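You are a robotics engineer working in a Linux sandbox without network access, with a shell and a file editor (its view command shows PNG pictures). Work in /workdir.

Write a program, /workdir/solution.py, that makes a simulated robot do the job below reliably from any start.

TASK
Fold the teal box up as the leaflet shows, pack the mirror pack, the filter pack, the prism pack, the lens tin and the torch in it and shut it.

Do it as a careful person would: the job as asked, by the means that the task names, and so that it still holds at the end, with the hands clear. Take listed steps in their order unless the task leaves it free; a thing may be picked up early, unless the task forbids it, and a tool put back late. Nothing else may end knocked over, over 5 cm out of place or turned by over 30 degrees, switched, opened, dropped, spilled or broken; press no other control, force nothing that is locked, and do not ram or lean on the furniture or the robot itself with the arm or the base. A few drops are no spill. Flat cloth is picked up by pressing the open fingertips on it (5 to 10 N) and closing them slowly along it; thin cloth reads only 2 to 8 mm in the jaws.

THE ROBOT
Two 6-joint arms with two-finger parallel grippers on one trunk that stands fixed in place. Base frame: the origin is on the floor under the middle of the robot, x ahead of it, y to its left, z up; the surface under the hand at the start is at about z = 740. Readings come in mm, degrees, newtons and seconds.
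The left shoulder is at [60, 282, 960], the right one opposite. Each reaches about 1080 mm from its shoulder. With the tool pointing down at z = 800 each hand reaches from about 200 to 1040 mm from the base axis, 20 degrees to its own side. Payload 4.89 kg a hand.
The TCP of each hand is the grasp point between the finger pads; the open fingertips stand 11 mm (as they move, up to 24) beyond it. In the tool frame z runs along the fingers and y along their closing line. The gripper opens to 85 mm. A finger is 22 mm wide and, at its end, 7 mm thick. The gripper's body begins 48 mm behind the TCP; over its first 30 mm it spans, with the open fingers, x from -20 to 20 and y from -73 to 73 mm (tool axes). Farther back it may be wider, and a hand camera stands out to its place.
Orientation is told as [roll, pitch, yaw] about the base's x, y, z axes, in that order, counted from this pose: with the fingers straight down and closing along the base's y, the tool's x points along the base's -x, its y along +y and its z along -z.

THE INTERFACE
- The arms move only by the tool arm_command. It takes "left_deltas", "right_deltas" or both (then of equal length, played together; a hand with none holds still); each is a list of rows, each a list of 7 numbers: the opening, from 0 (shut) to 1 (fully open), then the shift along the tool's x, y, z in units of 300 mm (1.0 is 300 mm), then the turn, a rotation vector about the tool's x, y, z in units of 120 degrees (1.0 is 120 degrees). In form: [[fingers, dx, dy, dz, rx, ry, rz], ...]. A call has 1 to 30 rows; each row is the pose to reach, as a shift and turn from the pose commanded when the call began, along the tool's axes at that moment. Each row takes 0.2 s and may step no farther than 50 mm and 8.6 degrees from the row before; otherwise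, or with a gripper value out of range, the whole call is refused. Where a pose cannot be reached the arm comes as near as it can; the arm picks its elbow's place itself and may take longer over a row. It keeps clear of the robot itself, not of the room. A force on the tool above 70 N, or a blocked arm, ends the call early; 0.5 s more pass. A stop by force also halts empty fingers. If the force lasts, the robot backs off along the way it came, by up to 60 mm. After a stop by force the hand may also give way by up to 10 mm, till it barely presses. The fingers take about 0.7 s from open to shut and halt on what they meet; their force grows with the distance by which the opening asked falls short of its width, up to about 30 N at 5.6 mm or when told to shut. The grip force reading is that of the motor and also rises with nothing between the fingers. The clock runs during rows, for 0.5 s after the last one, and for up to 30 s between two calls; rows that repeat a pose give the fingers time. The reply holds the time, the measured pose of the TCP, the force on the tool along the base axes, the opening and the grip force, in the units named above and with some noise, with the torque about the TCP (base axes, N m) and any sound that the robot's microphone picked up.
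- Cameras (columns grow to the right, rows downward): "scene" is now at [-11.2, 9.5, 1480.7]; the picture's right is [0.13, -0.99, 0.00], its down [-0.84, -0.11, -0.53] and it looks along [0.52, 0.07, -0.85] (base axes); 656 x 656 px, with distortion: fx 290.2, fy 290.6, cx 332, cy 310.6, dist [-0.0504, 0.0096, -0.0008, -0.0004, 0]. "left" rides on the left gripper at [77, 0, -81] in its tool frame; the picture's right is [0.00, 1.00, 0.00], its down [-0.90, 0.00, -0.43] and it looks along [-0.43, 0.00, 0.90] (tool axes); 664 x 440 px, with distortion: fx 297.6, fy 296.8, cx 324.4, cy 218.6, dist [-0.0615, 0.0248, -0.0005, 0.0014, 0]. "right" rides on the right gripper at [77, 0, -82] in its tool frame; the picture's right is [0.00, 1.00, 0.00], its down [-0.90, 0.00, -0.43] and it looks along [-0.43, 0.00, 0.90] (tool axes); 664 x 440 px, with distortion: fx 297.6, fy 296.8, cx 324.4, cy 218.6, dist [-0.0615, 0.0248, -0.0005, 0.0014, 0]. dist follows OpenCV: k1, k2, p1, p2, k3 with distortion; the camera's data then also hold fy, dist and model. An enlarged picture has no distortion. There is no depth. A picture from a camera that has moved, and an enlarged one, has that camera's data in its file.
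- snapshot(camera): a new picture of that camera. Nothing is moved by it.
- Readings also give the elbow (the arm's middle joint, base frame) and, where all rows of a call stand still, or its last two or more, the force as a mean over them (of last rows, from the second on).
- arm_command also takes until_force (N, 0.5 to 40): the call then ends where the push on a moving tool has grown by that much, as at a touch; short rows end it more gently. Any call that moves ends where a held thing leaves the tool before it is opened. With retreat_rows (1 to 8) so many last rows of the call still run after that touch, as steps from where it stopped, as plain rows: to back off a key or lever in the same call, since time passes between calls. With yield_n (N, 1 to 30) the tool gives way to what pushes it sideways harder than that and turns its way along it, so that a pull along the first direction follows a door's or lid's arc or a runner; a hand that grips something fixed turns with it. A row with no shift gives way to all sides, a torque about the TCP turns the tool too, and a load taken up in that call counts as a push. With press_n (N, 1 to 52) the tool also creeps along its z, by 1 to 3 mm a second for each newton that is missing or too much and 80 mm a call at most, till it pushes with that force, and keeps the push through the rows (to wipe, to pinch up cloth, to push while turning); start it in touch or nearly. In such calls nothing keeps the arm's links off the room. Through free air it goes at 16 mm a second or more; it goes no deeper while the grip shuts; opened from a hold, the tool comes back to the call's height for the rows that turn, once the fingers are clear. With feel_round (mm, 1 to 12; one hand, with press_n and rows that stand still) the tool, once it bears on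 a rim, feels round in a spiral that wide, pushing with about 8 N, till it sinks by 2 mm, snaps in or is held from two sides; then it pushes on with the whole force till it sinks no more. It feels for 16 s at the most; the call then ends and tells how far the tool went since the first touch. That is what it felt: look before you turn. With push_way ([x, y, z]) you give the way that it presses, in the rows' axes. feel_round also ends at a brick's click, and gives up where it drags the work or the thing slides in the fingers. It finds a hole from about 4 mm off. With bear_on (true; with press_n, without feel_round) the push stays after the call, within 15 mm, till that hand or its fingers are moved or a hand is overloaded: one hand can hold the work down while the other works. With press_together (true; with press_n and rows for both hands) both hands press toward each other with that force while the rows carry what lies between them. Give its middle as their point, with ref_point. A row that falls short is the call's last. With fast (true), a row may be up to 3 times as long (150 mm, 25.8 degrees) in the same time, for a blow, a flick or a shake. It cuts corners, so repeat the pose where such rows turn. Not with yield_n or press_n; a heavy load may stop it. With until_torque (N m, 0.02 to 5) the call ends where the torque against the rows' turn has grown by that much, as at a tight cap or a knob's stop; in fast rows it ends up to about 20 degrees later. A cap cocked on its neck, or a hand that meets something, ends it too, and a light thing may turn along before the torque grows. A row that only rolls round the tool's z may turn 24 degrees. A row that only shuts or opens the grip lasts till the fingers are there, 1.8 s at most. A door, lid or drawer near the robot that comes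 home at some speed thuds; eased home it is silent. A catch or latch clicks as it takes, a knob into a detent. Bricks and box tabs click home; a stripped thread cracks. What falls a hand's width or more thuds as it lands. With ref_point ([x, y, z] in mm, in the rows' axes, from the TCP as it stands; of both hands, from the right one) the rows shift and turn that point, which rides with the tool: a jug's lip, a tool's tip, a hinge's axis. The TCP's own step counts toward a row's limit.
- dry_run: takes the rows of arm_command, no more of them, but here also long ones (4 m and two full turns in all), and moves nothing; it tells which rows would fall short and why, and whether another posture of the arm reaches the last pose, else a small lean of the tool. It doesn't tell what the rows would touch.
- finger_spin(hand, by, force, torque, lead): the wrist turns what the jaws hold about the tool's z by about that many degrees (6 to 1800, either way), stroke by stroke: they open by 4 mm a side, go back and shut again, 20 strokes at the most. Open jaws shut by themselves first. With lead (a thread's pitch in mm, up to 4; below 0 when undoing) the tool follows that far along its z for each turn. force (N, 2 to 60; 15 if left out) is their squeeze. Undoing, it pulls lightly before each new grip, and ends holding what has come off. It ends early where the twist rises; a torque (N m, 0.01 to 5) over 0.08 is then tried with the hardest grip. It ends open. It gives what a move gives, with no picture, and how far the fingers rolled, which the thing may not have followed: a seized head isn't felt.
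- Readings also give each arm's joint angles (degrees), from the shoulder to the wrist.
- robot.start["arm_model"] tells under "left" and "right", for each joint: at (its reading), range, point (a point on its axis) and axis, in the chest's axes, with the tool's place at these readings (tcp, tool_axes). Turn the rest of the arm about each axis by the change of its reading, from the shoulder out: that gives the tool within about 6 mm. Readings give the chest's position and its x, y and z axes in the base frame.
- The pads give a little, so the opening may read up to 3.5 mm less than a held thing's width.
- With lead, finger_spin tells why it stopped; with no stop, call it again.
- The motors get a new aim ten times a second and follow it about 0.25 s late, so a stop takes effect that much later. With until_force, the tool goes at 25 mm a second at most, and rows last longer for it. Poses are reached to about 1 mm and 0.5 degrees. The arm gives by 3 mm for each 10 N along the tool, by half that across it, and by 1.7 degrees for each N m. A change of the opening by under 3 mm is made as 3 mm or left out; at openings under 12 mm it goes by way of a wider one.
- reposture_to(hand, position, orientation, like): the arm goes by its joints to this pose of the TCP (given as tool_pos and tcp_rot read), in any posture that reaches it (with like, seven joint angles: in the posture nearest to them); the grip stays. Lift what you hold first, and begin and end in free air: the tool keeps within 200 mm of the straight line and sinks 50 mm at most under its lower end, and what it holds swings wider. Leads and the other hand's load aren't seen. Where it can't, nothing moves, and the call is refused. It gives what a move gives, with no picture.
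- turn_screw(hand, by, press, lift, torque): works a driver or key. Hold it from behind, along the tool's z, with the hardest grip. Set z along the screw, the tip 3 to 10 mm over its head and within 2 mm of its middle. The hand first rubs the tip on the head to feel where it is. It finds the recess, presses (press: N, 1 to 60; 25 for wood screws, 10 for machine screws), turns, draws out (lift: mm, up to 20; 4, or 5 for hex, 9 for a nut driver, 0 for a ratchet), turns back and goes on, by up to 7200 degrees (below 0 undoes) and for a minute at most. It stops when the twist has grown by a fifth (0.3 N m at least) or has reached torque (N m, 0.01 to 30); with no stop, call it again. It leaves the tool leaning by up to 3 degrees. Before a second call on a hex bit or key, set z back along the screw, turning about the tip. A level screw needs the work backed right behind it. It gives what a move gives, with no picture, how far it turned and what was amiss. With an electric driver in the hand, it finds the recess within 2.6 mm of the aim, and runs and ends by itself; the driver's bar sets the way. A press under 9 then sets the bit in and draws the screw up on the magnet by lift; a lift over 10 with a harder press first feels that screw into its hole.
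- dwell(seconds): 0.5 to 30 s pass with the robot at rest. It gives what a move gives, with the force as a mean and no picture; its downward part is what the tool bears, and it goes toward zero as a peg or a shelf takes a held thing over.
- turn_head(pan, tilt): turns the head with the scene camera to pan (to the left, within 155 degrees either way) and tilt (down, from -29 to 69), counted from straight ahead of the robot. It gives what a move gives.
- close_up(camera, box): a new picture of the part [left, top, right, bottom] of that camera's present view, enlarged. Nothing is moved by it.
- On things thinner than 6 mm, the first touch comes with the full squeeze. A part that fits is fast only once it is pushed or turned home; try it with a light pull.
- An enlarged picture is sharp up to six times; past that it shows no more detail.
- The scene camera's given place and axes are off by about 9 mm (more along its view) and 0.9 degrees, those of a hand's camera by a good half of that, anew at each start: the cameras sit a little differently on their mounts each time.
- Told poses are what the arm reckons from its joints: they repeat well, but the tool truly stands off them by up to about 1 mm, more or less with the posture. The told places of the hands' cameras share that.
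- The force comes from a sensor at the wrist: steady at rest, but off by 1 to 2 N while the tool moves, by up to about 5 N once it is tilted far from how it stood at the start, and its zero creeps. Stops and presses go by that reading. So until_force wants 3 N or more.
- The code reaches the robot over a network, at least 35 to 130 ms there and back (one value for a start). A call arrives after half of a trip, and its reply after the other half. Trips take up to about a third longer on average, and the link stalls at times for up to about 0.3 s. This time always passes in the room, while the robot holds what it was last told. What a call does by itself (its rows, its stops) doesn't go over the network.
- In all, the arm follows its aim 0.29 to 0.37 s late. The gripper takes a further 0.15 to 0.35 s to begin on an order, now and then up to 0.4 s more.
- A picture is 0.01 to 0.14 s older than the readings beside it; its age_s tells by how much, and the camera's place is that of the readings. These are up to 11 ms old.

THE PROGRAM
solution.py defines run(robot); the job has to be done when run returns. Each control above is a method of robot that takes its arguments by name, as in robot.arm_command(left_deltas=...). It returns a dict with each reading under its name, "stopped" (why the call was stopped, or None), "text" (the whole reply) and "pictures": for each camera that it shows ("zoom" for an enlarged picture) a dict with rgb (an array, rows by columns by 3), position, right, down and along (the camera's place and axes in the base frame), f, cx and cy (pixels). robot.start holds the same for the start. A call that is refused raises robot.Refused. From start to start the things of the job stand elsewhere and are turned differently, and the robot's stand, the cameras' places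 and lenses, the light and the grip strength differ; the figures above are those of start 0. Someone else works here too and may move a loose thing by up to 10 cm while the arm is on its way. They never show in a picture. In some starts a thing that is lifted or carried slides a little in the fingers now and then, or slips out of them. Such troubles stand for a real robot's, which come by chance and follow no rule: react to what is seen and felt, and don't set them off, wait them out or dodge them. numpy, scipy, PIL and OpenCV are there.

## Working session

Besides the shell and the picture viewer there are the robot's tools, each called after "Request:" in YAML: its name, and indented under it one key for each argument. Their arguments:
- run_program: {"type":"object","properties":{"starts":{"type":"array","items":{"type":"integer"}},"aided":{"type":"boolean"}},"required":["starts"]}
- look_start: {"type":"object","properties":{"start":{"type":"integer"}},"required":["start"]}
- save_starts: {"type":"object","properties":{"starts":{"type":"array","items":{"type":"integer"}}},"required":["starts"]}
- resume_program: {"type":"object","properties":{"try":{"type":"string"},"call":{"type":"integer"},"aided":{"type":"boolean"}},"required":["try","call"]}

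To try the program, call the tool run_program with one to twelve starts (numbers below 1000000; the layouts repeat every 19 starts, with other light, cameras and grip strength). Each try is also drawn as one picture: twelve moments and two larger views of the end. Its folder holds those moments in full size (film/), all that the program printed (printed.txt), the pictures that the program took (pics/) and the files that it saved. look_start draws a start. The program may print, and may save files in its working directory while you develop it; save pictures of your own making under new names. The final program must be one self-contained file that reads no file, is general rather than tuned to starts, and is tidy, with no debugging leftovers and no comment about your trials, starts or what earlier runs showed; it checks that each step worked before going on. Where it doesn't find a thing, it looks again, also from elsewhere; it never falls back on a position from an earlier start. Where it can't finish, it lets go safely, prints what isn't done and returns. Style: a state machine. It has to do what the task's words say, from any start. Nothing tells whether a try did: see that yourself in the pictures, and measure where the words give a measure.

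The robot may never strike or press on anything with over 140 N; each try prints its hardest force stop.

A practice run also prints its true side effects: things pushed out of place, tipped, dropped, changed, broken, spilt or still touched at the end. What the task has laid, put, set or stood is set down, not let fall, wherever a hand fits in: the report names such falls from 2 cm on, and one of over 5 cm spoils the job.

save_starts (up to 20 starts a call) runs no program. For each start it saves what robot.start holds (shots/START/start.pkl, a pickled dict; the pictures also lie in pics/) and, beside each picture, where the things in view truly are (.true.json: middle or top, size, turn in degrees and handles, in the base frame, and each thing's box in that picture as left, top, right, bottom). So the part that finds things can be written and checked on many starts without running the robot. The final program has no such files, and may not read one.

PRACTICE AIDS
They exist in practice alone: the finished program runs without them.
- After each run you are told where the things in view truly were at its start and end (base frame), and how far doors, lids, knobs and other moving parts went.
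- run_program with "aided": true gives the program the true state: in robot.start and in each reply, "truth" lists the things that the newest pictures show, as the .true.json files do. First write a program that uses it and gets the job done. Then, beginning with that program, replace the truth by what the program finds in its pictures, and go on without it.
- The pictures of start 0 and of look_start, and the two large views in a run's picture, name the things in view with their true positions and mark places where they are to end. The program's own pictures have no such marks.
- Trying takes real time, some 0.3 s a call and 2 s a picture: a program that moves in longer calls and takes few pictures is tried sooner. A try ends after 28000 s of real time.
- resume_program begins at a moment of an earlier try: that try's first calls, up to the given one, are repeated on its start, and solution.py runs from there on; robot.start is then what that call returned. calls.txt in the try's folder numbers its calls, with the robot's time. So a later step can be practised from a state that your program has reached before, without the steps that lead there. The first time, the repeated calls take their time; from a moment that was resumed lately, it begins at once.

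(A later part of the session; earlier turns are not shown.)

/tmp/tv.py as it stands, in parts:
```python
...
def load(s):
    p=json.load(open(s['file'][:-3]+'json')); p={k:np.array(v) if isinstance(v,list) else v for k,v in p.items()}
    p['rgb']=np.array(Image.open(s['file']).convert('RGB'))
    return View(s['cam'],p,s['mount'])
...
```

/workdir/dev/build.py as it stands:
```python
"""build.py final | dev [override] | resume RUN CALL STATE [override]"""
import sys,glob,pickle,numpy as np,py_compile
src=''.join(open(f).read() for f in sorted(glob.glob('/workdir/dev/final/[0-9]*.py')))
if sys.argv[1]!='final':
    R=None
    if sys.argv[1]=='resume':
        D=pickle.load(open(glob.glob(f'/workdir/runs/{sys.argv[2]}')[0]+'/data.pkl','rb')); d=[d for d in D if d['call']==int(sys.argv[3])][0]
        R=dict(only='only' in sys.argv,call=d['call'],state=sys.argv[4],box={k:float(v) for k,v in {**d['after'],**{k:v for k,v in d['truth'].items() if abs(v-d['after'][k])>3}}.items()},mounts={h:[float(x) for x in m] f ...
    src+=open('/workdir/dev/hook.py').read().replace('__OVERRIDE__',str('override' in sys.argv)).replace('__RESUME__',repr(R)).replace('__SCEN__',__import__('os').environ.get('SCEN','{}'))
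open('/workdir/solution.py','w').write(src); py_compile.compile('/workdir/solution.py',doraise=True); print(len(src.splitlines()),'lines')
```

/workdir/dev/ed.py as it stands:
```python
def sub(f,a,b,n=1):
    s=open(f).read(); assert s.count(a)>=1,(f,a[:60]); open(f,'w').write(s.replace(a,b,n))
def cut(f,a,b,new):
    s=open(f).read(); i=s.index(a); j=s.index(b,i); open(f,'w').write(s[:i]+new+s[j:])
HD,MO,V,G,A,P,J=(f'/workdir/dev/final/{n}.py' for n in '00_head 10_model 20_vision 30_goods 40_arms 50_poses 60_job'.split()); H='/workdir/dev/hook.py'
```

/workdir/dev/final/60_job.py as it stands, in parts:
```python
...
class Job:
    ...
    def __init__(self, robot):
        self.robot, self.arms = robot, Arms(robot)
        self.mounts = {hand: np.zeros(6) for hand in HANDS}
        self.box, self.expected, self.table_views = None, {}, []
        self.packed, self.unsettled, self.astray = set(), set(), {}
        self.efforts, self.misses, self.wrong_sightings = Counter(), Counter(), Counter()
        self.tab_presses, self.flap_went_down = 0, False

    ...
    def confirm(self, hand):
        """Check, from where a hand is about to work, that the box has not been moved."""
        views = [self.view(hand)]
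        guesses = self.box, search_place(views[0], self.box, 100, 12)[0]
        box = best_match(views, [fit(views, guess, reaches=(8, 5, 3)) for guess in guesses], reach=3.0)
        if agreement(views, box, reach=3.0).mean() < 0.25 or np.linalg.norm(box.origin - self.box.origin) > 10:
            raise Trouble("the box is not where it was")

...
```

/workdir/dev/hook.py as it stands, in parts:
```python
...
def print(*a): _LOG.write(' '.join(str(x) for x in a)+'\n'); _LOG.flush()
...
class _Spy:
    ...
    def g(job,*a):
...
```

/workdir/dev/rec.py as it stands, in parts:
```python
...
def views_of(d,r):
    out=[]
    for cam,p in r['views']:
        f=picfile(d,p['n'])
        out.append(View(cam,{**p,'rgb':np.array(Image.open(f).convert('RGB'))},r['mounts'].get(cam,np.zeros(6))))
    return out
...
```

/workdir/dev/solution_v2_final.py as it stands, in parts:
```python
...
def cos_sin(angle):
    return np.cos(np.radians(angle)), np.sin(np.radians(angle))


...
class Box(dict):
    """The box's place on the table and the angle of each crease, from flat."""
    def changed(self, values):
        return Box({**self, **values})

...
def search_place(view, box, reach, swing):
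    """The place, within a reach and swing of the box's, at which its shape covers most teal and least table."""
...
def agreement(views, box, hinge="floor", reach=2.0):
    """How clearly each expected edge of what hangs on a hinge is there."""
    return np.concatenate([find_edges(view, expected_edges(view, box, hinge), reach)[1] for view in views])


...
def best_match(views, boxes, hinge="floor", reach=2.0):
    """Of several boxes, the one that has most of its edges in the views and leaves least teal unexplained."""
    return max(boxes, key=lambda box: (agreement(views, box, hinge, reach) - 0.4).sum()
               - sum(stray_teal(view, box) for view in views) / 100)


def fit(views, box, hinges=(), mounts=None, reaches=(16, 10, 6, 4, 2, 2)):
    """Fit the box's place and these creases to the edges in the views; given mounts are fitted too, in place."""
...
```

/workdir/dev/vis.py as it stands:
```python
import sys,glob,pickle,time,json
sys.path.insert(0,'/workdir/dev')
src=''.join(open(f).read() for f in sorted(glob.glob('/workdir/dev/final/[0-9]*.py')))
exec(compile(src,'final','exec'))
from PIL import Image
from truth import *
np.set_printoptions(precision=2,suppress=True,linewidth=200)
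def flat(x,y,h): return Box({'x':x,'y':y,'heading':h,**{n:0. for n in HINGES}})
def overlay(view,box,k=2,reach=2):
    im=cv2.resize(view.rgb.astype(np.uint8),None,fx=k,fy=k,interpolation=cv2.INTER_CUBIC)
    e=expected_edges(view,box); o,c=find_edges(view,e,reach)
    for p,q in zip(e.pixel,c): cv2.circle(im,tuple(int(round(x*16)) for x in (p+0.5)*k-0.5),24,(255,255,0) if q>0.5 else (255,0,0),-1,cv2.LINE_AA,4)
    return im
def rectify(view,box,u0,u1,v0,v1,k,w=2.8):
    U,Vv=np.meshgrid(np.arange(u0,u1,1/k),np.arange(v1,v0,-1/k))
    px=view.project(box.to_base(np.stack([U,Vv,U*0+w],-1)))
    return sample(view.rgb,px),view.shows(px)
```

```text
truly, parts that move: teal box left side turns from 90 (shut) to 0 (open) degrees: 0 at the start, 0 to 146.4 on the way, 89.5 at the end; teal box back wall turns from 90 (shut) to 0 (open) degrees: -0 at the start, -0.2 to 90.5 on the way, 89.1 at the end; teal box front wall turns from 90 (shut) to 0 (open) degrees: -0 at the start, -0 to 90.9 on the way, 89.4 at the end; teal box left back ear turns from 90 (shut) to 0 (open) degrees: 0 at the start, -27.9 to 143.8 on the way, 89.5 at the end; teal box left front ear turns from 90 (shut) to 0 (open) degrees: -0 at the start, -27.9 to 137.5 on the way, 89.6 at the end; teal box right side turns from 90 (shut) to 0 (open) degrees: 0 at the start, 0 to 145.3 on the way, 89.2 at the end; teal box wall top turns from 90 (shut) to 0 (open) degrees: -0 at the start, -0 to 97.7 on the way, 90.7 at the end; teal box inner wall turns from 90 (shut) to 0 (open) degrees: 0 at the start, 0 to 108.9 on the way, 88.5 at the end
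 The box is packed and shut.

start 259: the program ran to its end; ended at 1218 s after 548 calls; force stops 0; side effects: none; picture: runs/075_start259/film.png
truly, at the start (base frame, mm): teal box middle [447.0, 221.0, 741.0], turned -58.0 degrees; mirror pack middle [396.0, -66.0, 753.0], turned -1.0 degrees; teal box inside top [448.0, 222.0, 743.0], turned -58.0 degrees; filter pack middle [486.0, -67.0, 752.0], turned -1.0 degrees; prism pack middle [395.0, -151.0, 755.0], turned -1.0 degrees; lens tin middle [485.0, -152.0, 753.0], turned -1.0 degrees; torch middle [439.0, -237.0, 753.0], turned -1.0 degrees; teal box right side middle [505.0, 127.0, 741.0], turned to 0.0 degrees (shut 90.0, open 0.0); teal box right back ear middle [603.0, 188.0, 741.0], turned to 0.0 degrees (shut 90.0, open 0.0); teal box back wall middle [545.0, 282.0, 741.0], turned to -0.0 degrees (shut 90.0, open 0.0); teal box right front ear middle [406.0, 65.0, 741.0], turned to -0.0 degrees (shut 90.0, open 0.0); teal box right lid wing middle [695.0, 257.0, 741.0], turned to 0.0 degrees (shut 90.0, open 0.0); teal box front wall middle [349.0, 159.0, 741.0], turned to -0.0 degrees (shut 90.0, open 0.0); blue cloth middle [711.0, -358.0, 766.0], its own corners [[833.0, -355.0, 745.0], [725.0, -395.0, 745.0], [590.0, -385.0, 764.0], [723.0, -365.0, 792.0]], 20% lying open; teal box lid middle [639.0, 340.0, 741.0], turned to 0.0 degrees (shut 90.0, open 0.0); teal box left side middle [388.0, 315.0, 741.0], turned to 0.0 degrees (shut 90.0, open 0.0)
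truly, at the end (base frame, mm): teal box middle [432.0, 294.0, 741.0], turned -90.0 degrees; teal box inside top [434.0, 294.0, 743.0], turned -90.0 degrees; cream goods tray middle [440.0, -152.0, 746.0], turned -1.0 degrees; teal box left lid wing middle [435.0, 376.0, 770.0], turned to 87.8 degrees (shut 90.0, open 0.0); teal box left side middle [432.0, 380.0, 766.0], turned to 89.6 degrees (shut 90.0, open 0.0); teal box lid middle [438.0, 293.0, 789.0], turned to 91.8 degrees (shut 90.0, open 0.0); teal box right side middle [431.0, 207.0, 766.0], turned to 89.6 degrees (shut 90.0, open 0.0); teal box right lid wing middle [434.0, 211.0, 770.0], turned to 87.7 degrees (shut 90.0, open 0.0); teal box wall top middle [343.0, 294.0, 789.0], turned to 92.3 degrees (shut 90.0, open 0.0); teal box back wall middle [524.0, 293.0, 766.0], turned to 88.6 degrees (shut 90.0, open 0.0); teal box lid flap middle [351.0, 294.0, 769.0], turned to 88.1 degrees (shut 90.0, open 0.0); teal box inner wall middle [347.0, 294.0, 766.0], turned to 86.9 degrees (shut 90.0, open 0.0); teal box front wall middle [340.0, 294.0, 766.0], turned to 89.4 degrees (shut 90.0, open 0.0); orange t-shirt middle [745.0, 705.0, 746.0], its own corners (two of the hem, then the upper outer ends) [[911.0, 829.0, 742.0], [578.0, 829.0, 742.0], [676.0, 726.0, 745.0], [813.0, 722.0, 745.0]], the middle of its top edge [745.0, 805.0, 746.0], 49% lying open; blue cloth middle [711.0, -358.0, 766.0], its own corners [[833.0, -355.0, 745.0], [725.0, -395.0, 745.0], [590.0, -385.0, 764.0], [723.0, -365.0, 792.0]], 20% lying open
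truly, parts that move: teal box right side turns from 90 (shut) to 0 (open) degrees: 0 at the start, 0 to 146.5 on the way, 89.6 at the end; teal box right back ear turns from 90 (shut) to 0 (open) degrees: 0 at the start, -27.9 to 147.3 on the way, 89.5 at the end; teal box back wall turns from 90 (shut) to 0 (open) degrees: -0 at the start, -0.3 to 90.5 on the way, 88.6 at the end; teal box right front ear turns from 90 (shut) to 0 (open) degrees: -0 at the start, -27.9 to 136.8 on the way, 89.6 at the end; teal box right lid wing turns from 90 (shut) to 0 (open) degrees: 0 at the start, 0 to 126.1 on the way, 87.7 at the end; teal box front wall turns from 90 (shut) to 0 (open) degrees: -0 at the start, -0 to 90.7 on the way, 89.4 at the end; teal box lid turns from 90 (shut) to 0 (open) degrees: 0 at the start, -0.2 to 91.8 on the way, 91.8 at the end; teal box left side turns from 90 (shut) to 0 (open) degrees: 0 at the start, 0 to 147.3 on the way, 89.6 at the end
 The box is packed and shut.
```

```bash
cd /workdir; python3 dev/t_margin.py 75 | cut -c1-150; grep -E "^[a-z_]+: " runs/075_start*/log.txt | cut -c1-140; for f in runs/075_start*/log.txt; do grep -m1 FIND_BLANK $f | sed 's/.*cpu[0-9.]* //'; done
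```

```text
raise_first_side 12 mean [10.3 10.5  8.6  7.6 10.7] sd [1.7 1.2 0.9 1.5 1.1] min [7.9 9.  6.7 4.3 9. ] max [12.8 12.8  9.9 10.6 12.7]
raise_second_side 12 mean [10.8 10.1  8.4  8.   9.8] sd [2.3 1.2 1.3 1.1 1. ] min [6.8 8.5 6.3 6.  8. ] max [15.2 12.2 10.3  9.5 11.5]
raise_front_wall 12 mean [4.9 6.6 4.8 4.2 5.2] sd [1.8 0.8 0.8 0.9 0.8] min [2.6 5.4 3.6 3.1 3.7] max [7.9 8.1 6.4 6.1 6.4]
lift_lid 12 mean [6.8 7.2 7.1 7.3 8. ] sd [1.3 0.7 0.9 0.8 0.5] min [3.4 5.7 5.  6.1 6.9] max [8.3 8.4 8.6 8.5 8.8]
inspect raise_first_side 12 [(94, '075258'), (95, '075252'), (96, '075259'), (96, '075257')]
inspect slide_box 27 [(86, '075259'), (87, '075254'), (88, '075250'), (89, '075251')]
inspect raise_second_side 12 [(94, '075248'), (94, '075250'), (94, '075259'), (95, '075254')]
inspect fold_ears 24 [(87, '075254'), (87, '075250'), (88, '075259'), (88, '075251')]
inspect raise_front_wall 12 [(77, '075252'), (79, '075250'), (79, '075251'), (79, '075248')]
inspect roll_front_wall 12 [(88, '075259'), (88, '075250'), (88, '075254'), (90, '075251')]
inspect lift_lid 12 [(88, '075250'), (89, '075254'), (89, '075257'), (90, '075259')]
inspect raise_back_wall 12 [(83, '075257'), (83, '075250'), (84, '075251'), (84, '075259')]
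inspect fold_wing 24 [(83, '075250'), (83, '075259'), (83, '075251'), (84, '075250')]
inspect fold_flap 12 [(82, '075250'), (83, '075257'), (83, '075259'), (83, '075258')]
inspect pack_good 65 [(78, '075250'), (78, '075259'), (78, '075258'), (79, '075251')]
inspect guide_wings_in 12 [(90, '075257'), (91, '075252'), (91, '075253'), (91, '075259')]
inspect tuck_flap 12 [(88, '075257'), (89, '075248'), (89, '075253'), (89, '075249')]
inspect press_lid 12 [(75, '075258'), (75, '075255'), (76, '075257'), (76, '075250')]
confirm raise_first_side 12 [(75, '075250'), (76, '075257'), (76, '075259'), (83, '075258')]
confirm slide_box 27 [(65, '075252'), (65, '075255'), (70, '075249'), (72, '075257')]
confirm raise_second_side 12 [(76, '075248'), (79, '075250'), (84, '075251'), (85, '075259')]
confirm fold_ears 24 [(73, '075259'), (74, '075248'), (76, '075250'), (77, '075257')]
confirm raise_front_wall 12 [(86, '075248'), (87, '075254'), (89, '075251'), (91, '075258')]
confirm roll_front_wall 12 [(6, '075248'), (8, '075252'), (10, '075251'), (11, '075257')]
confirm lift_lid 12 [(85, '075254'), (93, '075250'), (97, '075249'), (99, '075257')]
confirm raise_back_wall 12 [(77, '075259'), (77, '075257'), (78, '075248'), (78, '075254')]
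confirm fold_wing 24 [(77, '075250'), (78, '075248'), (78, '075257'), (79, '075249')]
confirm fold_flap 12 [(78, '075248'), (78, '075257'), (80, '075249'), (81, '075253')]
confirm pack_good 60 [(72, '075255'), (74, '075255'), (74, '075255'), (74, '075249')]
find_blank [(1, 12)]
raise_first_side [(1, 12)]
slide_box [(2, 9), (3, 3)]
raise_second_side [(1, 12)]
fold_ears [(2, 12)]
raise_front_wall [(1, 12)]
roll_front_wall [(1, 12)]
lift_lid [(1, 12)]
raise_back_wall [(1, 12)]
fold_wing [(2, 12)]
fold_flap [(1, 12)]
pack_good [(5, 9), (6, 1), (7, 2)]
guide_wings_in [(1, 12)]
tuck_flap [(1, 12)]
press_lid [(1, 12)]
park [(2, 12)]
1 pack_good: the fingers don't get round the mirror pack
1 pack_good: the filter pack is not in the fingers
1 pack_good: the lens tin is not where it was
runs/075_start248/log.txt:pack_good: the fingers don't get round the mirror pack
runs/075_start255/log.txt:pack_good: the filter pack is not in the fingers
runs/075_start259/log.txt:pack_good: the lens tin is not where it was
x=390.7(-1.3) y=233.8(-0.2) heading=16.2(+0.2) agree 98.3,98.3,96.3,90.2,97.7,96.5   
x=455.3(-0.7) y=183.0(-0.0) heading=-18.1(-0.1) agree 98.2,98.5,97.9,89.6,95.6,88.9   
x=399.6(-0.4) y=193.3(+0.3) heading=21.1(+0.1) agree 97.9,98.5,96.2,91.2,97.3,95.8   
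x=390.4(-0.6) y=214.5(+0.5) heading=21.6(+0.6) agree 97.6,99.8,96.1,90.7,96.2,94.6   
x=510.8(-1.2) y=309.2(+0.2) heading=39.3(+0.3) agree 99.0,98.5,96.4,95.5,97.4,97.9   
x=494.8(-0.2) y=91.7(-0.3) heading=40.2(+0.2) agree 98.2,98.8,95.8,94.4,96.1,99.1   
x=419.4(-0.6) y=221.7(-0.3) heading=43.3(+0.3) agree 98.7,98.9,96.3,94.8,97.0,98.7   
x=534.1(-0.9) y=176.7(-0.3) heading=7.0(+0.0) agree 98.4,99.0,98.3,91.2,94.1,97.5   
x=569.5(-0.5) y=220.7(-0.3) heading=7.6(+0.6) agree 98.8,98.8,98.5,93.0,92.0,97.9   
x=403.9(-1.1) y=253.1(+0.1) heading=13.3(+0.3) agree 98.2,98.6,96.4,90.2,92.8,93.9   
x=548.9(+0.9) y=188.1(-1.9) heading=65.5(-0.5) agree 98.0,97.8,94.1,98.5,94.2,96.2   
x=446.3(-0.7) y=220.1(-0.9) heading=32.0(+0.0) agree 97.6,98.7,95.9,90.7,95.5,98.0   
```

```bash
cd /workdir && cat > dev/t_confirm.py <<'E'
exec(open('/workdir/dev/rec.py').read())
import multiprocessing as mp, os
def one(d):
    out=[]
    try: D=pickle.load(open(d+'/data.pkl','rb'))
    except Exception: return out
    for r in D:
        b=Box(r['before'])
        if r['kind']!='confirm' or 'x' not in r['truth']: continue
        if not (30<b['front wall']<80) and not ALL: continue
        try: views=views_of(d,r)[-1:]
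        except Exception: continue
        guesses = b, search_place(views[0], b, 100, 12)[0]
        fits=[fit(views, g, reaches=(8, 5, 3)) for g in guesses]
        box = best_match(views, fits, reach=3.0)
        a=agreement(views, box, reach=3.0)
        out.append((round(float(a.mean()),2),len(a),round(float(np.linalg.norm(box.origin-b.origin)),1),os.path.basename(d),r['call'],round(float(np.hypot(b['x']-r['truth']['x'],b['y']-r['truth']['y'])),1),[round(b[k]) for k in ('front wall','wall top','inner wall')],[round(r['truth'].get(k,-99)) for k in ('front wall','wall top','inner wall')]))
    return out
ALL='all' in sys.argv
if __name__=='__main__':
    ds=[os.path.dirname(f) for f in sorted(glob.glob('/workdir/runs/0[5-9]*/data.pkl')) if int(os.path.basename(os.path.dirname(f))[:3])>=int(sys.argv[1])]
    with mp.Pool(2) as p: R=sum(p.map(one,ds),[])
    print(len(R),'agreement quantiles',np.quantile([r[0] for r in R],(0,.1,.5,.9)),'shift',np.quantile([r[2] for r in R],(.5,.9,1)))
    for r in sorted(R)[:7]: print(r)
    for r in sorted(R,key=lambda r:-r[2])[:7]: print(r)
E
export OMP_NUM_THREADS=1; python3 dev/t_confirm.py 54; grep -A8 "== roll_front" runs/075_start248/log.txt | grep CONFIRM
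```

```text
56 agreement quantiles [0.53 0.61 0.68 0.74] shift [3.65 6.95 9.8 ]
(0.53, 79, 2.8, '075_start255', 191, 1.2, [39, 34, 19], [38, 51, 1])
(0.55, 82, 0.7, '054_start115', 176, 0.7, [38, 33, 18], [36, 48, 3])
(0.56, 68, 2.1, '057_start125', 191, 1.3, [39, 33, 17], [38, 44, 6])
(0.59, 131, 5.3, '054_start121', 177, 1.9, [44, 35, 22], [52, 35, 14])
(0.59, 131, 8.8, '054_start116', 177, 2.0, [41, 37, 24], [52, 32, 16])
(0.61, 124, 6.7, '054_start114', 176, 2.1, [41, 38, 24], [52, 34, 14])
(0.61, 128, 6.8, '054_start112', 177, 1.1, [43, 37, 22], [52, 33, 15])
(0.66, 125, 9.8, '060_start140', 177, 3.3, [39, 38, 25], [52, 32, 16])
(0.63, 122, 9.2, '057_start129', 176, 2.4, [44, 35, 22], [52, 32, 16])
(0.59, 131, 8.8, '054_start116', 177, 2.0, [41, 37, 24], [52, 32, 16])
(0.71, 114, 8.8, '075_start252', 190, 2.2, [41, 37, 24], [52, 32, 16])
(0.67, 121, 7.4, '075_start257', 177, 1.2, [44, 36, 22], [52, 35, 13])
(0.64, 128, 7.0, '063_start151', 182, 0.8, [40, 38, 24], [52, 33, 15])
(0.62, 123, 6.9, '060_start139', 179, 2.1, [45, 35, 21], [52, 33, 15])
  CONFIRM #177 453s cpu0.1 x=518.1(-0.9) y=287.6(-1.4) heading=1.3(+0.3) agree 6.1   
```

```bash
cd /workdir && cat > dev/t_confirm2.py <<'E'
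exec(open('/workdir/dev/rec.py').read())
import multiprocessing as mp, os
def check(views,b,hinges):
    guesses = b, search_place(views[0], b, 100, 12)[0]
    box = best_match(views, [fit(views, g, hinges, reaches=(8, 5, 3)) for g in guesses], reach=3.0)
    return float(agreement(views, box, reach=3.0).mean()), float(np.linalg.norm(box.origin-b.origin))
def one(d):
    out=[]; rng=np.random.default_rng(len(d)+int(d[-3:].strip('t')))
    try: D=pickle.load(open(d+'/data.pkl','rb'))
    except Exception: return out
    for r in D:
        b=Box(r['before'])
        if r['kind']!='confirm' or 'x' not in r['truth']: continue
        if np.hypot(b['x']-r['truth']['x'],b['y']-r['truth']['y'])>5: continue
        roll=30<b['front wall']<80
        if not roll and int(os.path.basename(d)[:3])<74: continue
        try: views=views_of(d,r)[-1:]
        except Exception: continue
        c,s=cos_sin(rng.uniform(0,360)); moved=b.changed({'x':b['x']+20*c,'y':b['y']+20*s})
        kind=','.join(r['expected'])[:24].replace('left ','').replace('right ','')[:14]+('*' if roll else '')
        out.append((kind,*check(views,b,[]),*check(views,b,list(r['expected'])),*check(views,moved,[]),*check(views,moved,list(r['expected']))))
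    return out
if __name__=='__main__':
    ds=[os.path.dirname(f) for f in sorted(glob.glob('/workdir/runs/0[5-9]*/data.pkl')) if int(os.path.basename(os.path.dirname(f))[:3])>=54]
    with mp.Pool(2) as p: R=sum(p.map(one,ds),[])
    for kind in sorted({r[0] for r in R}):
        A=np.array([r[1:] for r in R if r[0]==kind])
        print(f'{kind:16}',len(A),'old: min agree %.2f max shift %.1f | new: %.2f %.1f | caught old %.2f new %.2f'%(A[:,0].min(),A[:,1].max(),A[:,2].min(),A[:,3].max(),((A[:,4]<.25)|(A[:,5]>10)).mean(),((A[:,6]<.25)|(A[:,7]>10)).mean()))
E
export OMP_NUM_THREADS=1; python3 dev/t_confirm2.py
```

```text
                 94 old: min agree 0.75 max shift 3.0 | new: 0.75 3.0 | caught old 0.90 new 0.90
back wall,lid,   65 old: min agree 0.78 max shift 2.6 | new: 0.78 2.7 | caught old 1.00 new 0.98
front wall,wal   13 old: min agree 0.90 max shift 3.0 | new: 0.90 2.7 | caught old 1.00 new 1.00
front wall,wal*  56 old: min agree 0.53 max shift 9.8 | new: 0.53 6.4 | caught old 0.70 new 0.66
side,front e     26 old: min agree 0.81 max shift 2.4 | new: 0.84 2.3 | caught old 1.00 new 1.00
side,front ear   26 old: min agree 0.79 max shift 2.1 | new: 0.78 1.8 | caught old 1.00 new 1.00
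```

```bash
cd /workdir && python3 - <<'E'
exec(open('dev/ed.py').read())
sub(J,'''        box = best_match(views, [fit(views, guess, reaches=(8, 5, 3)) for guess in guesses], reach=3.0)''','''        box = best_match(views, [fit(views, guess, self.expected, reaches=(8, 5, 3)) for guess in guesses], reach=3.0)''')
E
cat > dev/t_margin2.py <<'E'
import glob,re,sys,collections,numpy as np
lo=int(sys.argv[1]); S=collections.defaultdict(list)
def hand(l,h):
    m=re.search(rf' {h} ([-\d.]+),([-\d.]+),([-\d.]+) F ([-\d.]+),([-\d.]+),([-\d.]+) g(\d+)',l)
    return np.array([float(x) for x in m.groups()]) if m else None
for f in sorted(glob.glob('/workdir/runs/0*/log.txt')):
    run=f.split('/')[-2]
    if int(run[:3])<lo or 66<=int(run[:3])<=70 or run in('057_start129','054_start123','060_start146') or int(run[:3]) in(55,56,58,59): continue
    for b in re.split(r'^== ',open(f).read(),flags=re.M)[1:]:
        name=b.split()[0]; L=b.splitlines(); ins=[l for l in L if 'INSPECT' in l]
        val=lambda k:float(re.search(rf' {k}=([-\d.]+)',ins[0]).group(1)) if ins and re.search(rf' {k}=([-\d.]+)',ins[0]) else None
        def add(k,v):
            if v is not None: S[k].append((round(float(v),1),run[:3]+'_'+run[9:]))
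        if 'side' in name: add('side >72',val('ls') or val('rs'))
        if name=='fold_ears':
            add('side after ears',val('ls') or val('rs'))
            for k in('lfe','lbe','rfe','rbe'): add('ear >68',val(k))
        if name=='raise_front_wall': add('fw >30',val('fw'))
        if name=='roll_front_wall':
            add('fw >80',val('fw')); add('wt+iw >160',val('wt')+val('iw')); add('clicks',len(re.findall('click',b)))
            i=[k for k,l in enumerate(L) if 'CONFIRM' in l]
            if i: add('roll Fz <32',max([h[5] for h in (hand(l,'R') for l in L[i[0]+3:i[0]+14]) if h is not None]))
        if name=='lift_lid': add('lid >14',val('bw')+val('lid'))
        if name=='raise_back_wall': add('bw >26',val('bw'))
        if name=='fold_wing': add('wing >58',val('lw') or val('rw'))
        if name=='fold_flap': add('flap >58',val('flap'))
        if name=='guide_wings_in':
            add('lid >138',val('bw')+val('lid')); add('wing F <20',max(np.linalg.norm(h[3:6]) for l in L for h in (hand(l,'R'),hand(l,'L')) if h is not None))
        if name=='tuck_flap':
            add('lid >165',val('bw')+val('lid')); add('flap seen',val('flap')); add('tuck F <11',max(np.linalg.norm(h[3:6]) for l in L for h in (hand(l,'R'),) if h is not None))
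        if name=='press_lid': add('lid >175',val('bw')+val('lid')); add('flap >45',val('flap'))
        if name in('raise_front_wall','lift_lid','raise_first_side','raise_second_side'):
            i=[k for k,l in enumerate(L) if 'CONFIRM' in l]
            if i:
                h=hand(L[i[0]+2],'[LR]'); g=hand(L[i[0]+1],'[LR]'); add('level <2.2',h[2]-g[2]+12)
        if name in('slide_box','raise_back_wall','fold_wing','fold_flap'):
            G=[h[6] for h in (hand(l,'L') for l in L) if h is not None and 0<h[6]<10]
            if G: add('pinch 1.5..6',G[0])
for k,v in S.items():
    v.sort(); print(f'{k:16}',len(v),'median',v[len(v)//2][0],'low',v[:2],'high',v[-2:])
E
python3 dev/t_margin2.py 54
```

```text
side >72         104 median 87.0 low [(85.2, '057_125'), (85.7, '054_117')] high [(88.5, '075_250'), (88.6, '057_133')]
level <2.2       208 median -0.4 low [(-2.2, '060_145'), (-1.7, '075_250')] high [(0.9, '075_248'), (1.0, '075_259')]
pinch 1.5..6     324 median 3.0 low [(3.0, '054_112'), (3.0, '054_112')] high [(3.0, '075_259'), (3.0, '075_259')]
side after ears  104 median 87.4 low [(85.7, '057_125'), (86.1, '060_147')] high [(88.9, '060_145'), (89.0, '075_250')]
ear >68          208 median 83.8 low [(78.1, '074_236'), (78.4, '057_130')] high [(90.9, '057_130'), (91.1, '075_248')]
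fw >30           52 median 47.8 low [(37.4, '057_126'), (37.6, '054_115')] high [(52.4, '057_128'), (53.1, '054_113')]
fw >80           52 median 89.0 low [(86.8, '057_130'), (87.7, '063_119')] high [(89.9, '054_121'), (90.2, '060_144')]
wt+iw >160       52 median 178.5 low [(177.7, '057_127'), (177.8, '060_142')] high [(179.6, '063_148'), (179.8, '057_130')]
clicks           52 median 2.0 low [(2.0, '054_112'), (2.0, '054_113')] high [(2.0, '075_258'), (2.0, '075_259')]
roll Fz <32      52 median 7.4 low [(5.0, '057_133'), (5.0, '060_139')] high [(10.4, '075_258'), (11.2, '075_251')]
lid >14          52 median 23.0 low [(21.5, '075_257'), (21.6, '054_120')] high [(24.3, '075_253'), (24.6, '054_121')]
bw >26           52 median 43.1 low [(40.0, '060_145'), (40.9, '063_148')] high [(44.0, '075_256'), (44.2, '054_113')]
wing >58         104 median 70.1 low [(66.6, '057_130'), (67.4, '057_130')] high [(71.7, '060_143'), (71.7, '060_144')]
flap >58         53 median 71.2 low [(69.6, '075_248'), (69.7, '063_150')] high [(72.8, '063_148'), (72.9, '075_258')]
lid >138         53 median 158.0 low [(143.2, '054_117'), (143.6, '060_145')] high [(161.0, '060_141'), (161.3, '057_125')]
wing F <20       53 median 4.7 low [(2.9, '060_138'), (2.9, '060_142')] high [(7.4, '054_117'), (8.2, '060_144')]
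lid >165         53 median 168.9 low [(168.0, '075_251'), (168.3, '060_144')] high [(170.6, '057_132'), (170.8, '057_125')]
flap seen        53 median 79.9 low [(75.6, '057_125'), (75.7, '054_119')] high [(94.0, '060_145'), (94.0, '063_119')]
tuck F <11       53 median 4.5 low [(2.7, '057_134'), (2.8, '075_252')] high [(7.0, '075_255'), (8.4, '074_236')]
lid >175         53 median 177.8 low [(177.3, '057_133'), (177.3, '060_140')] high [(180.4, '074_236'), (180.9, '060_145')]
flap >45         53 median 88.0 low [(75.7, '054_119'), (79.2, '060_138')] high [(88.0, '075_258'), (88.0, '075_259')]
```

```bash
cd /workdir && python3 dev/build.py final && cp solution.py dev/solution_v3_final.py && rm -rf dev/final_v3 && cp -r dev/final dev/final_v3 && awk 'length>120{print FILENAME": "FNR": "length}' solution.py; grep -nE "open\(|truth|pickle|import os|TODO|run0" solution.py; diff dev/solution_v2_final.py solution.py | grep -c '^[<>]'
```

```text
1554 lines
21
```

Request:
run_program:
  starts: [260,261,262,263,264,265,266,267,268,269,270,271]

```text
start 260: the program ran to its end; ended at 1163 s after 527 calls; force stops 0; side effects: none; picture: runs/076_start260/film.png
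truly, at the start (base frame, mm): teal box middle [478.0, 216.0, 741.0], turned -101.0 degrees; mirror pack middle [574.0, -78.0, 753.0], turned -88.0 degrees; teal box inside top [480.0, 215.0, 743.0], turned -101.0 degrees; filter pack middle [577.0, -168.0, 752.0], turned -88.0 degrees; prism pack middle [489.0, -80.0, 755.0], turned -88.0 degrees; lens tin middle [492.0, -170.0, 753.0], turned -88.0 degrees; torch middle [405.0, -128.0, 753.0], turned -88.0 degrees; blue cloth middle [711.0, -359.0, 766.0], its own corners [[833.0, -355.0, 745.0], [725.0, -395.0, 745.0], [590.0, -385.0, 764.0], [723.0, -365.0, 792.0]], 20% lying open; teal box left back ear middle [613.0, 301.0, 741.0], turned to 0.0 degrees (shut 90.0, open 0.0); cream goods tray middle [490.0, -125.0, 746.0], turned -88.0 degrees; teal box left lid wing middle [723.0, 269.0, 741.0], turned to 0.0 degrees (shut 90.0, open 0.0); teal box back wall middle [591.0, 193.0, 741.0], turned to -0.0 degrees (shut 90.0, open 0.0); teal box left side middle [500.0, 324.0, 741.0], turned to 0.0 degrees (shut 90.0, open 0.0); grey tray middle [735.0, -385.0, 752.0], turned 180.0 degrees; teal box lid middle [700.0, 171.0, 741.0], turned to 0.0 degrees (shut 90.0, open 0.0); teal box lid flap middle [804.0, 150.0, 741.0], turned to 0.0 degrees (shut 90.0, open 0.0)
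truly, at the end (base frame, mm): teal box middle [438.0, 295.0, 741.0], turned -90.0 degrees; teal box inside top [440.0, 295.0, 743.0], turned -90.0 degrees; cream goods tray middle [490.0, -125.0, 746.0], turned -88.0 degrees; teal box left lid wing middle [441.0, 378.0, 771.0], turned to 87.8 degrees (shut 90.0, open 0.0); teal box left side middle [439.0, 382.0, 766.0], turned to 89.7 degrees (shut 90.0, open 0.0); teal box lid middle [443.0, 295.0, 790.0], turned to 90.4 degrees (shut 90.0, open 0.0); teal box right side middle [438.0, 208.0, 766.0], turned to 89.7 degrees (shut 90.0, open 0.0); teal box right lid wing middle [440.0, 212.0, 771.0], turned to 87.8 degrees (shut 90.0, open 0.0); teal box wall top middle [350.0, 296.0, 789.0], turned to 93.0 degrees (shut 90.0, open 0.0); teal box lid flap middle [357.0, 295.0, 770.0], turned to 89.6 degrees (shut 90.0, open 0.0); teal box back wall middle [530.0, 294.0, 766.0], turned to 89.5 degrees (shut 90.0, open 0.0); teal box inner wall middle [353.0, 295.0, 766.0], turned to 86.1 degrees (shut 90.0, open 0.0); teal box front wall middle [346.0, 296.0, 766.0], turned to 89.4 degrees (shut 90.0, open 0.0); orange t-shirt middle [745.0, 705.0, 746.0], its own corners (two of the hem, then the upper outer ends) [[911.0, 829.0, 742.0], [579.0, 829.0, 742.0], [676.0, 726.0, 745.0], [814.0, 721.0, 745.0]], the middle of its top edge [745.0, 805.0, 746.0], 49% lying open; blue cloth middle [711.0, -359.0, 766.0], its own corners [[833.0, -355.0, 745.0], [725.0, -395.0, 745.0], [590.0, -385.0, 764.0], [723.0, -365.0, 792.0]], 20% lying open
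truly, parts that move: teal box left back ear turns from 90 (shut) to 0 (open) degrees: 0 at the start, -27.9 to 144.5 on the way, 89.6 at the end; teal box left lid wing turns from 90 (shut) to 0 (open) degrees: 0 at the start, 0 to 127.6 on the way, 87.8 at the end; teal box back wall turns from 90 (shut) to 0 (open) degrees: -0 at the start, -0.1 to 90.5 on the way, 89.5 at the end; teal box left side turns from 90 (shut) to 0 (open) degrees: 0 at the start, 0 to 146.6 on the way, 89.7 at the end; teal box lid turns from 90 (shut) to 0 (open) degrees: 0 at the start, -0.1 to 90.4 on the way, 90.4 at the end; teal box lid flap turns from 90 (shut) to 0 (open) degrees: 0 at the start, 0 to 123.3 on the way, 89.6 at the end; teal box right side turns from 90 (shut) to 0 (open) degrees: 0 at the start, 0 to 146.6 on the way, 89.7 at the end; teal box right back ear turns from 90 (shut) to 0 (open) degrees: 0 at the start, -27.9 to 145.7 on the way, 89.6 at the end
The box is packed and shut.

start 261: the program ran to its end; ended at 1237 s after 563 calls; force stops 0; side effects: none; picture: runs/076_start261/film.png
truly, at the start (base frame, mm): teal box middle [530.0, 247.0, 741.0], turned -122.0 degrees; mirror pack middle [443.0, -186.0, 753.0], turned 178.0 degrees; teal box inside top [531.0, 246.0, 743.0], turned -122.0 degrees; filter pack middle [353.0, -184.0, 752.0], turned 178.0 degrees; prism pack middle [446.0, -101.0, 755.0], turned 178.0 degrees; lens tin middle [356.0, -99.0, 753.0], turned 178.0 degrees; torch middle [404.0, -15.0, 753.0], turned 178.0 degrees; teal box left back ear middle [686.0, 280.0, 741.0], turned to 0.0 degrees (shut 90.0, open 0.0); teal box left side middle [588.0, 341.0, 741.0], turned to 0.0 degrees (shut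 90.0, open 0.0); teal box back wall middle [628.0, 186.0, 741.0], turned to -0.0 degrees (shut 90.0, open 0.0); blue cloth middle [661.0, -359.0, 766.0], its own corners [[783.0, -355.0, 745.0], [675.0, -395.0, 745.0], [540.0, -385.0, 764.0], [673.0, -365.0, 792.0]], 20% lying open; teal box left lid wing middle [778.0, 211.0, 741.0], turned to 0.0 degrees (shut 90.0, open 0.0); teal box left front ear middle [488.0, 403.0, 741.0], turned to -0.0 degrees (shut 90.0, open 0.0); teal box lid middle [722.0, 127.0, 741.0], turned to 0.0 degrees (shut 90.0, open 0.0); teal box front wall middle [431.0, 308.0, 741.0], turned to -0.0 degrees (shut 90.0, open 0.0); teal box right back ear middle [569.0, 92.0, 741.0], turned to 0.0 degrees (shut 90.0, open 0.0)
truly, at the end (base frame, mm): teal box middle [438.0, 297.0, 741.0], turned -89.0 degrees; teal box inside top [439.0, 298.0, 743.0], turned -89.0 degrees; cream goods tray middle [401.0, -100.0, 746.0], turned 178.0 degrees; teal box left lid wing middle [439.0, 380.0, 771.0], turned to 87.7 degrees (shut 90.0, open 0.0); teal box left side middle [437.0, 384.0, 766.0], turned to 89.6 degrees (shut 90.0, open 0.0); teal box lid middle [443.0, 298.0, 790.0], turned to 90.9 degrees (shut 90.0, open 0.0); teal box right side middle [439.0, 211.0, 766.0], turned to 89.5 degrees (shut 90.0, open 0.0); teal box right lid wing middle [441.0, 215.0, 771.0], turned to 87.7 degrees (shut 90.0, open 0.0); teal box wall top middle [349.0, 297.0, 789.0], turned to 91.8 degrees (shut 90.0, open 0.0); teal box back wall middle [530.0, 298.0, 766.0], turned to 89.1 degrees (shut 90.0, open 0.0); teal box lid flap middle [357.0, 297.0, 770.0], turned to 89.0 degrees (shut 90.0, open 0.0); teal box inner wall middle [353.0, 297.0, 766.0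], turned to 87.4 degrees (shut 90.0, open 0.0); teal box front wall middle [346.0, 297.0, 766.0], turned to 89.4 degrees (shut 90.0, open 0.0); orange t-shirt middle [695.0, 705.0, 746.0], its own corners (two of the hem, then the upper outer ends) [[861.0, 829.0, 742.0], [529.0, 829.0, 742.0], [626.0, 726.0, 745.0], [764.0, 721.0, 745.0]], the middle of its top edge [695.0, 805.0, 746.0], 49% lying open; blue cloth middle [661.0, -359.0, 766.0], its own corners [[783.0, -355.0, 745.0], [675.0, -395.0, 745.0], [540.0, -385.0, 764.0], [673.0, -365.0, 792.0]], 20% lying open
truly, parts that move: teal box left back ear turns from 90 (shut) to 0 (open) degrees: 0 at the start, -27.9 to 145.4 on the way, 89.5 at the end; teal box left side turns from 90 (shut) to 0 (open) degrees: 0 at the start, 0 to 146.7 on the way, 89.6 at the end; teal box back wall turns from 90 (shut) to 0 (open) degrees: -0 at the start, -0.2 to 90.5 on the way, 89.1 at the end; teal box left lid wing turns from 90 (shut) to 0 (open) degrees: 0 at the start, 0 to 127.7 on the way, 87.7 at the end; teal box left front ear turns from 90 (shut) to 0 (open) degrees: -0 at the start, -27.9 to 135.6 on the way, 89.6 at the end; teal box lid turns from 90 (shut) to 0 (open) degrees: 0 at the start, -0.1 to 90.9 on the way, 90.9 at the end; teal box front wall turns from 90 (shut) to 0 (open) degrees: -0 at the start, -0 to 91.2 on the way, 89.4 at the end; teal box right back ear turns from 90 (shut) to 0 (open) degrees: 0 at the start, -27.9 to 144.2 on the way, 89.5 at the end
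pack_good: the filter pack is not in the fingers
The box is packed and shut.

start 262: the program ran to its end; ended at 1257 s after 565 calls; force stops 0; side effects: none; picture: runs/076_start262/film.png
truly, at the start (base frame, mm): teal box middle [436.0, 217.0, 741.0], turned -85.0 degrees; mirror pack middle [479.0, -84.0, 753.0], turned -94.0 degrees; teal box inside top [438.0, 217.0, 743.0], turned -85.0 degrees; filter pack middle [473.0, -174.0, 752.0], turned -94.0 degrees; prism pack middle [394.0, -79.0, 755.0], turned -94.0 degrees; lens tin middle [388.0, -168.0, 753.0], turned -94.0 degrees; torch middle [306.0, -118.0, 753.0], turned -94.0 degrees; blue cloth middle [611.0, -359.0, 766.0], its own corners [[733.0, -355.0, 745.0], [625.0, -395.0, 745.0], [490.0, -385.0, 764.0], [623.0, -365.0, 792.0]], 20% lying open; teal box left back ear middle [542.0, 336.0, 741.0], turned to 0.0 degrees (shut 90.0, open 0.0); teal box back wall middle [552.0, 226.0, 741.0], turned to -0.0 degrees (shut 90.0, open 0.0); teal box left lid wing middle [657.0, 336.0, 741.0], turned to 0.0 degrees (shut 90.0, open 0.0); grey tray middle [635.0, -385.0, 752.0], turned 180.0 degrees; teal box lid middle [662.0, 235.0, 741.0], turned to 0.0 degrees (shut 90.0, open 0.0); teal box left side middle [428.0, 327.0, 741.0], turned to 0.0 degrees (shut 90.0, open 0.0); cream goods tray middle [391.0, -123.0, 746.0], turned -94.0 degrees; teal box right back ear middle [560.0, 116.0, 741.0], turned to 0.0 degrees (shut 90.0, open 0.0)
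truly, at the end (base frame, mm): teal box middle [440.0, 295.0, 741.0], turned -90.0 degrees; teal box inside top [441.0, 295.0, 743.0], turned -90.0 degrees; cream goods tray middle [391.0, -123.0, 746.0], turned -94.0 degrees; teal box left lid wing middle [444.0, 378.0, 771.0], turned to 87.8 degrees (shut 90.0, open 0.0); teal box left side middle [440.0, 382.0, 766.0], turned to 89.7 degrees (shut 90.0, open 0.0); orange t-shirt middle [645.0, 705.0, 746.0], its own corners (two of the hem, then the upper outer ends) [[811.0, 829.0, 742.0], [479.0, 829.0, 742.0], [576.0, 726.0, 745.0], [714.0, 721.0, 745.0]], the middle of its top edge [645.0, 805.0, 746.0], 49% lying open; teal box lid middle [446.0, 295.0, 789.0], turned to 91.9 degrees (shut 90.0, open 0.0); teal box right side middle [439.0, 208.0, 766.0], turned to 89.5 degrees (shut 90.0, open 0.0); teal box right lid wing middle [442.0, 212.0, 771.0], turned to 87.7 degrees (shut 90.0, open 0.0); teal box wall top middle [351.0, 296.0, 789.0], turned to 92.6 degrees (shut 90.0, open 0.0); teal box lid flap middle [359.0, 296.0, 770.0], turned to 87.8 degrees (shut 90.0, open 0.0); teal box back wall middle [532.0, 294.0, 766.0], turned to 88.1 degrees (shut 90.0, open 0.0); teal box inner wall middle [355.0, 296.0, 766.0], turned to 86.6 degrees (shut 90.0, open 0.0); teal box front wall middle [348.0, 296.0, 766.0], turned to 89.4 degrees (shut 90.0, open 0.0); blue cloth middle [611.0, -359.0, 766.0], its own corners [[733.0, -355.0, 745.0], [625.0, -395.0, 745.0], [490.0, -385.0, 764.0], [623.0, -365.0, 792.0]], 20% lying open; grey tray middle [635.0, -385.0, 752.0], turned 180.0 degrees
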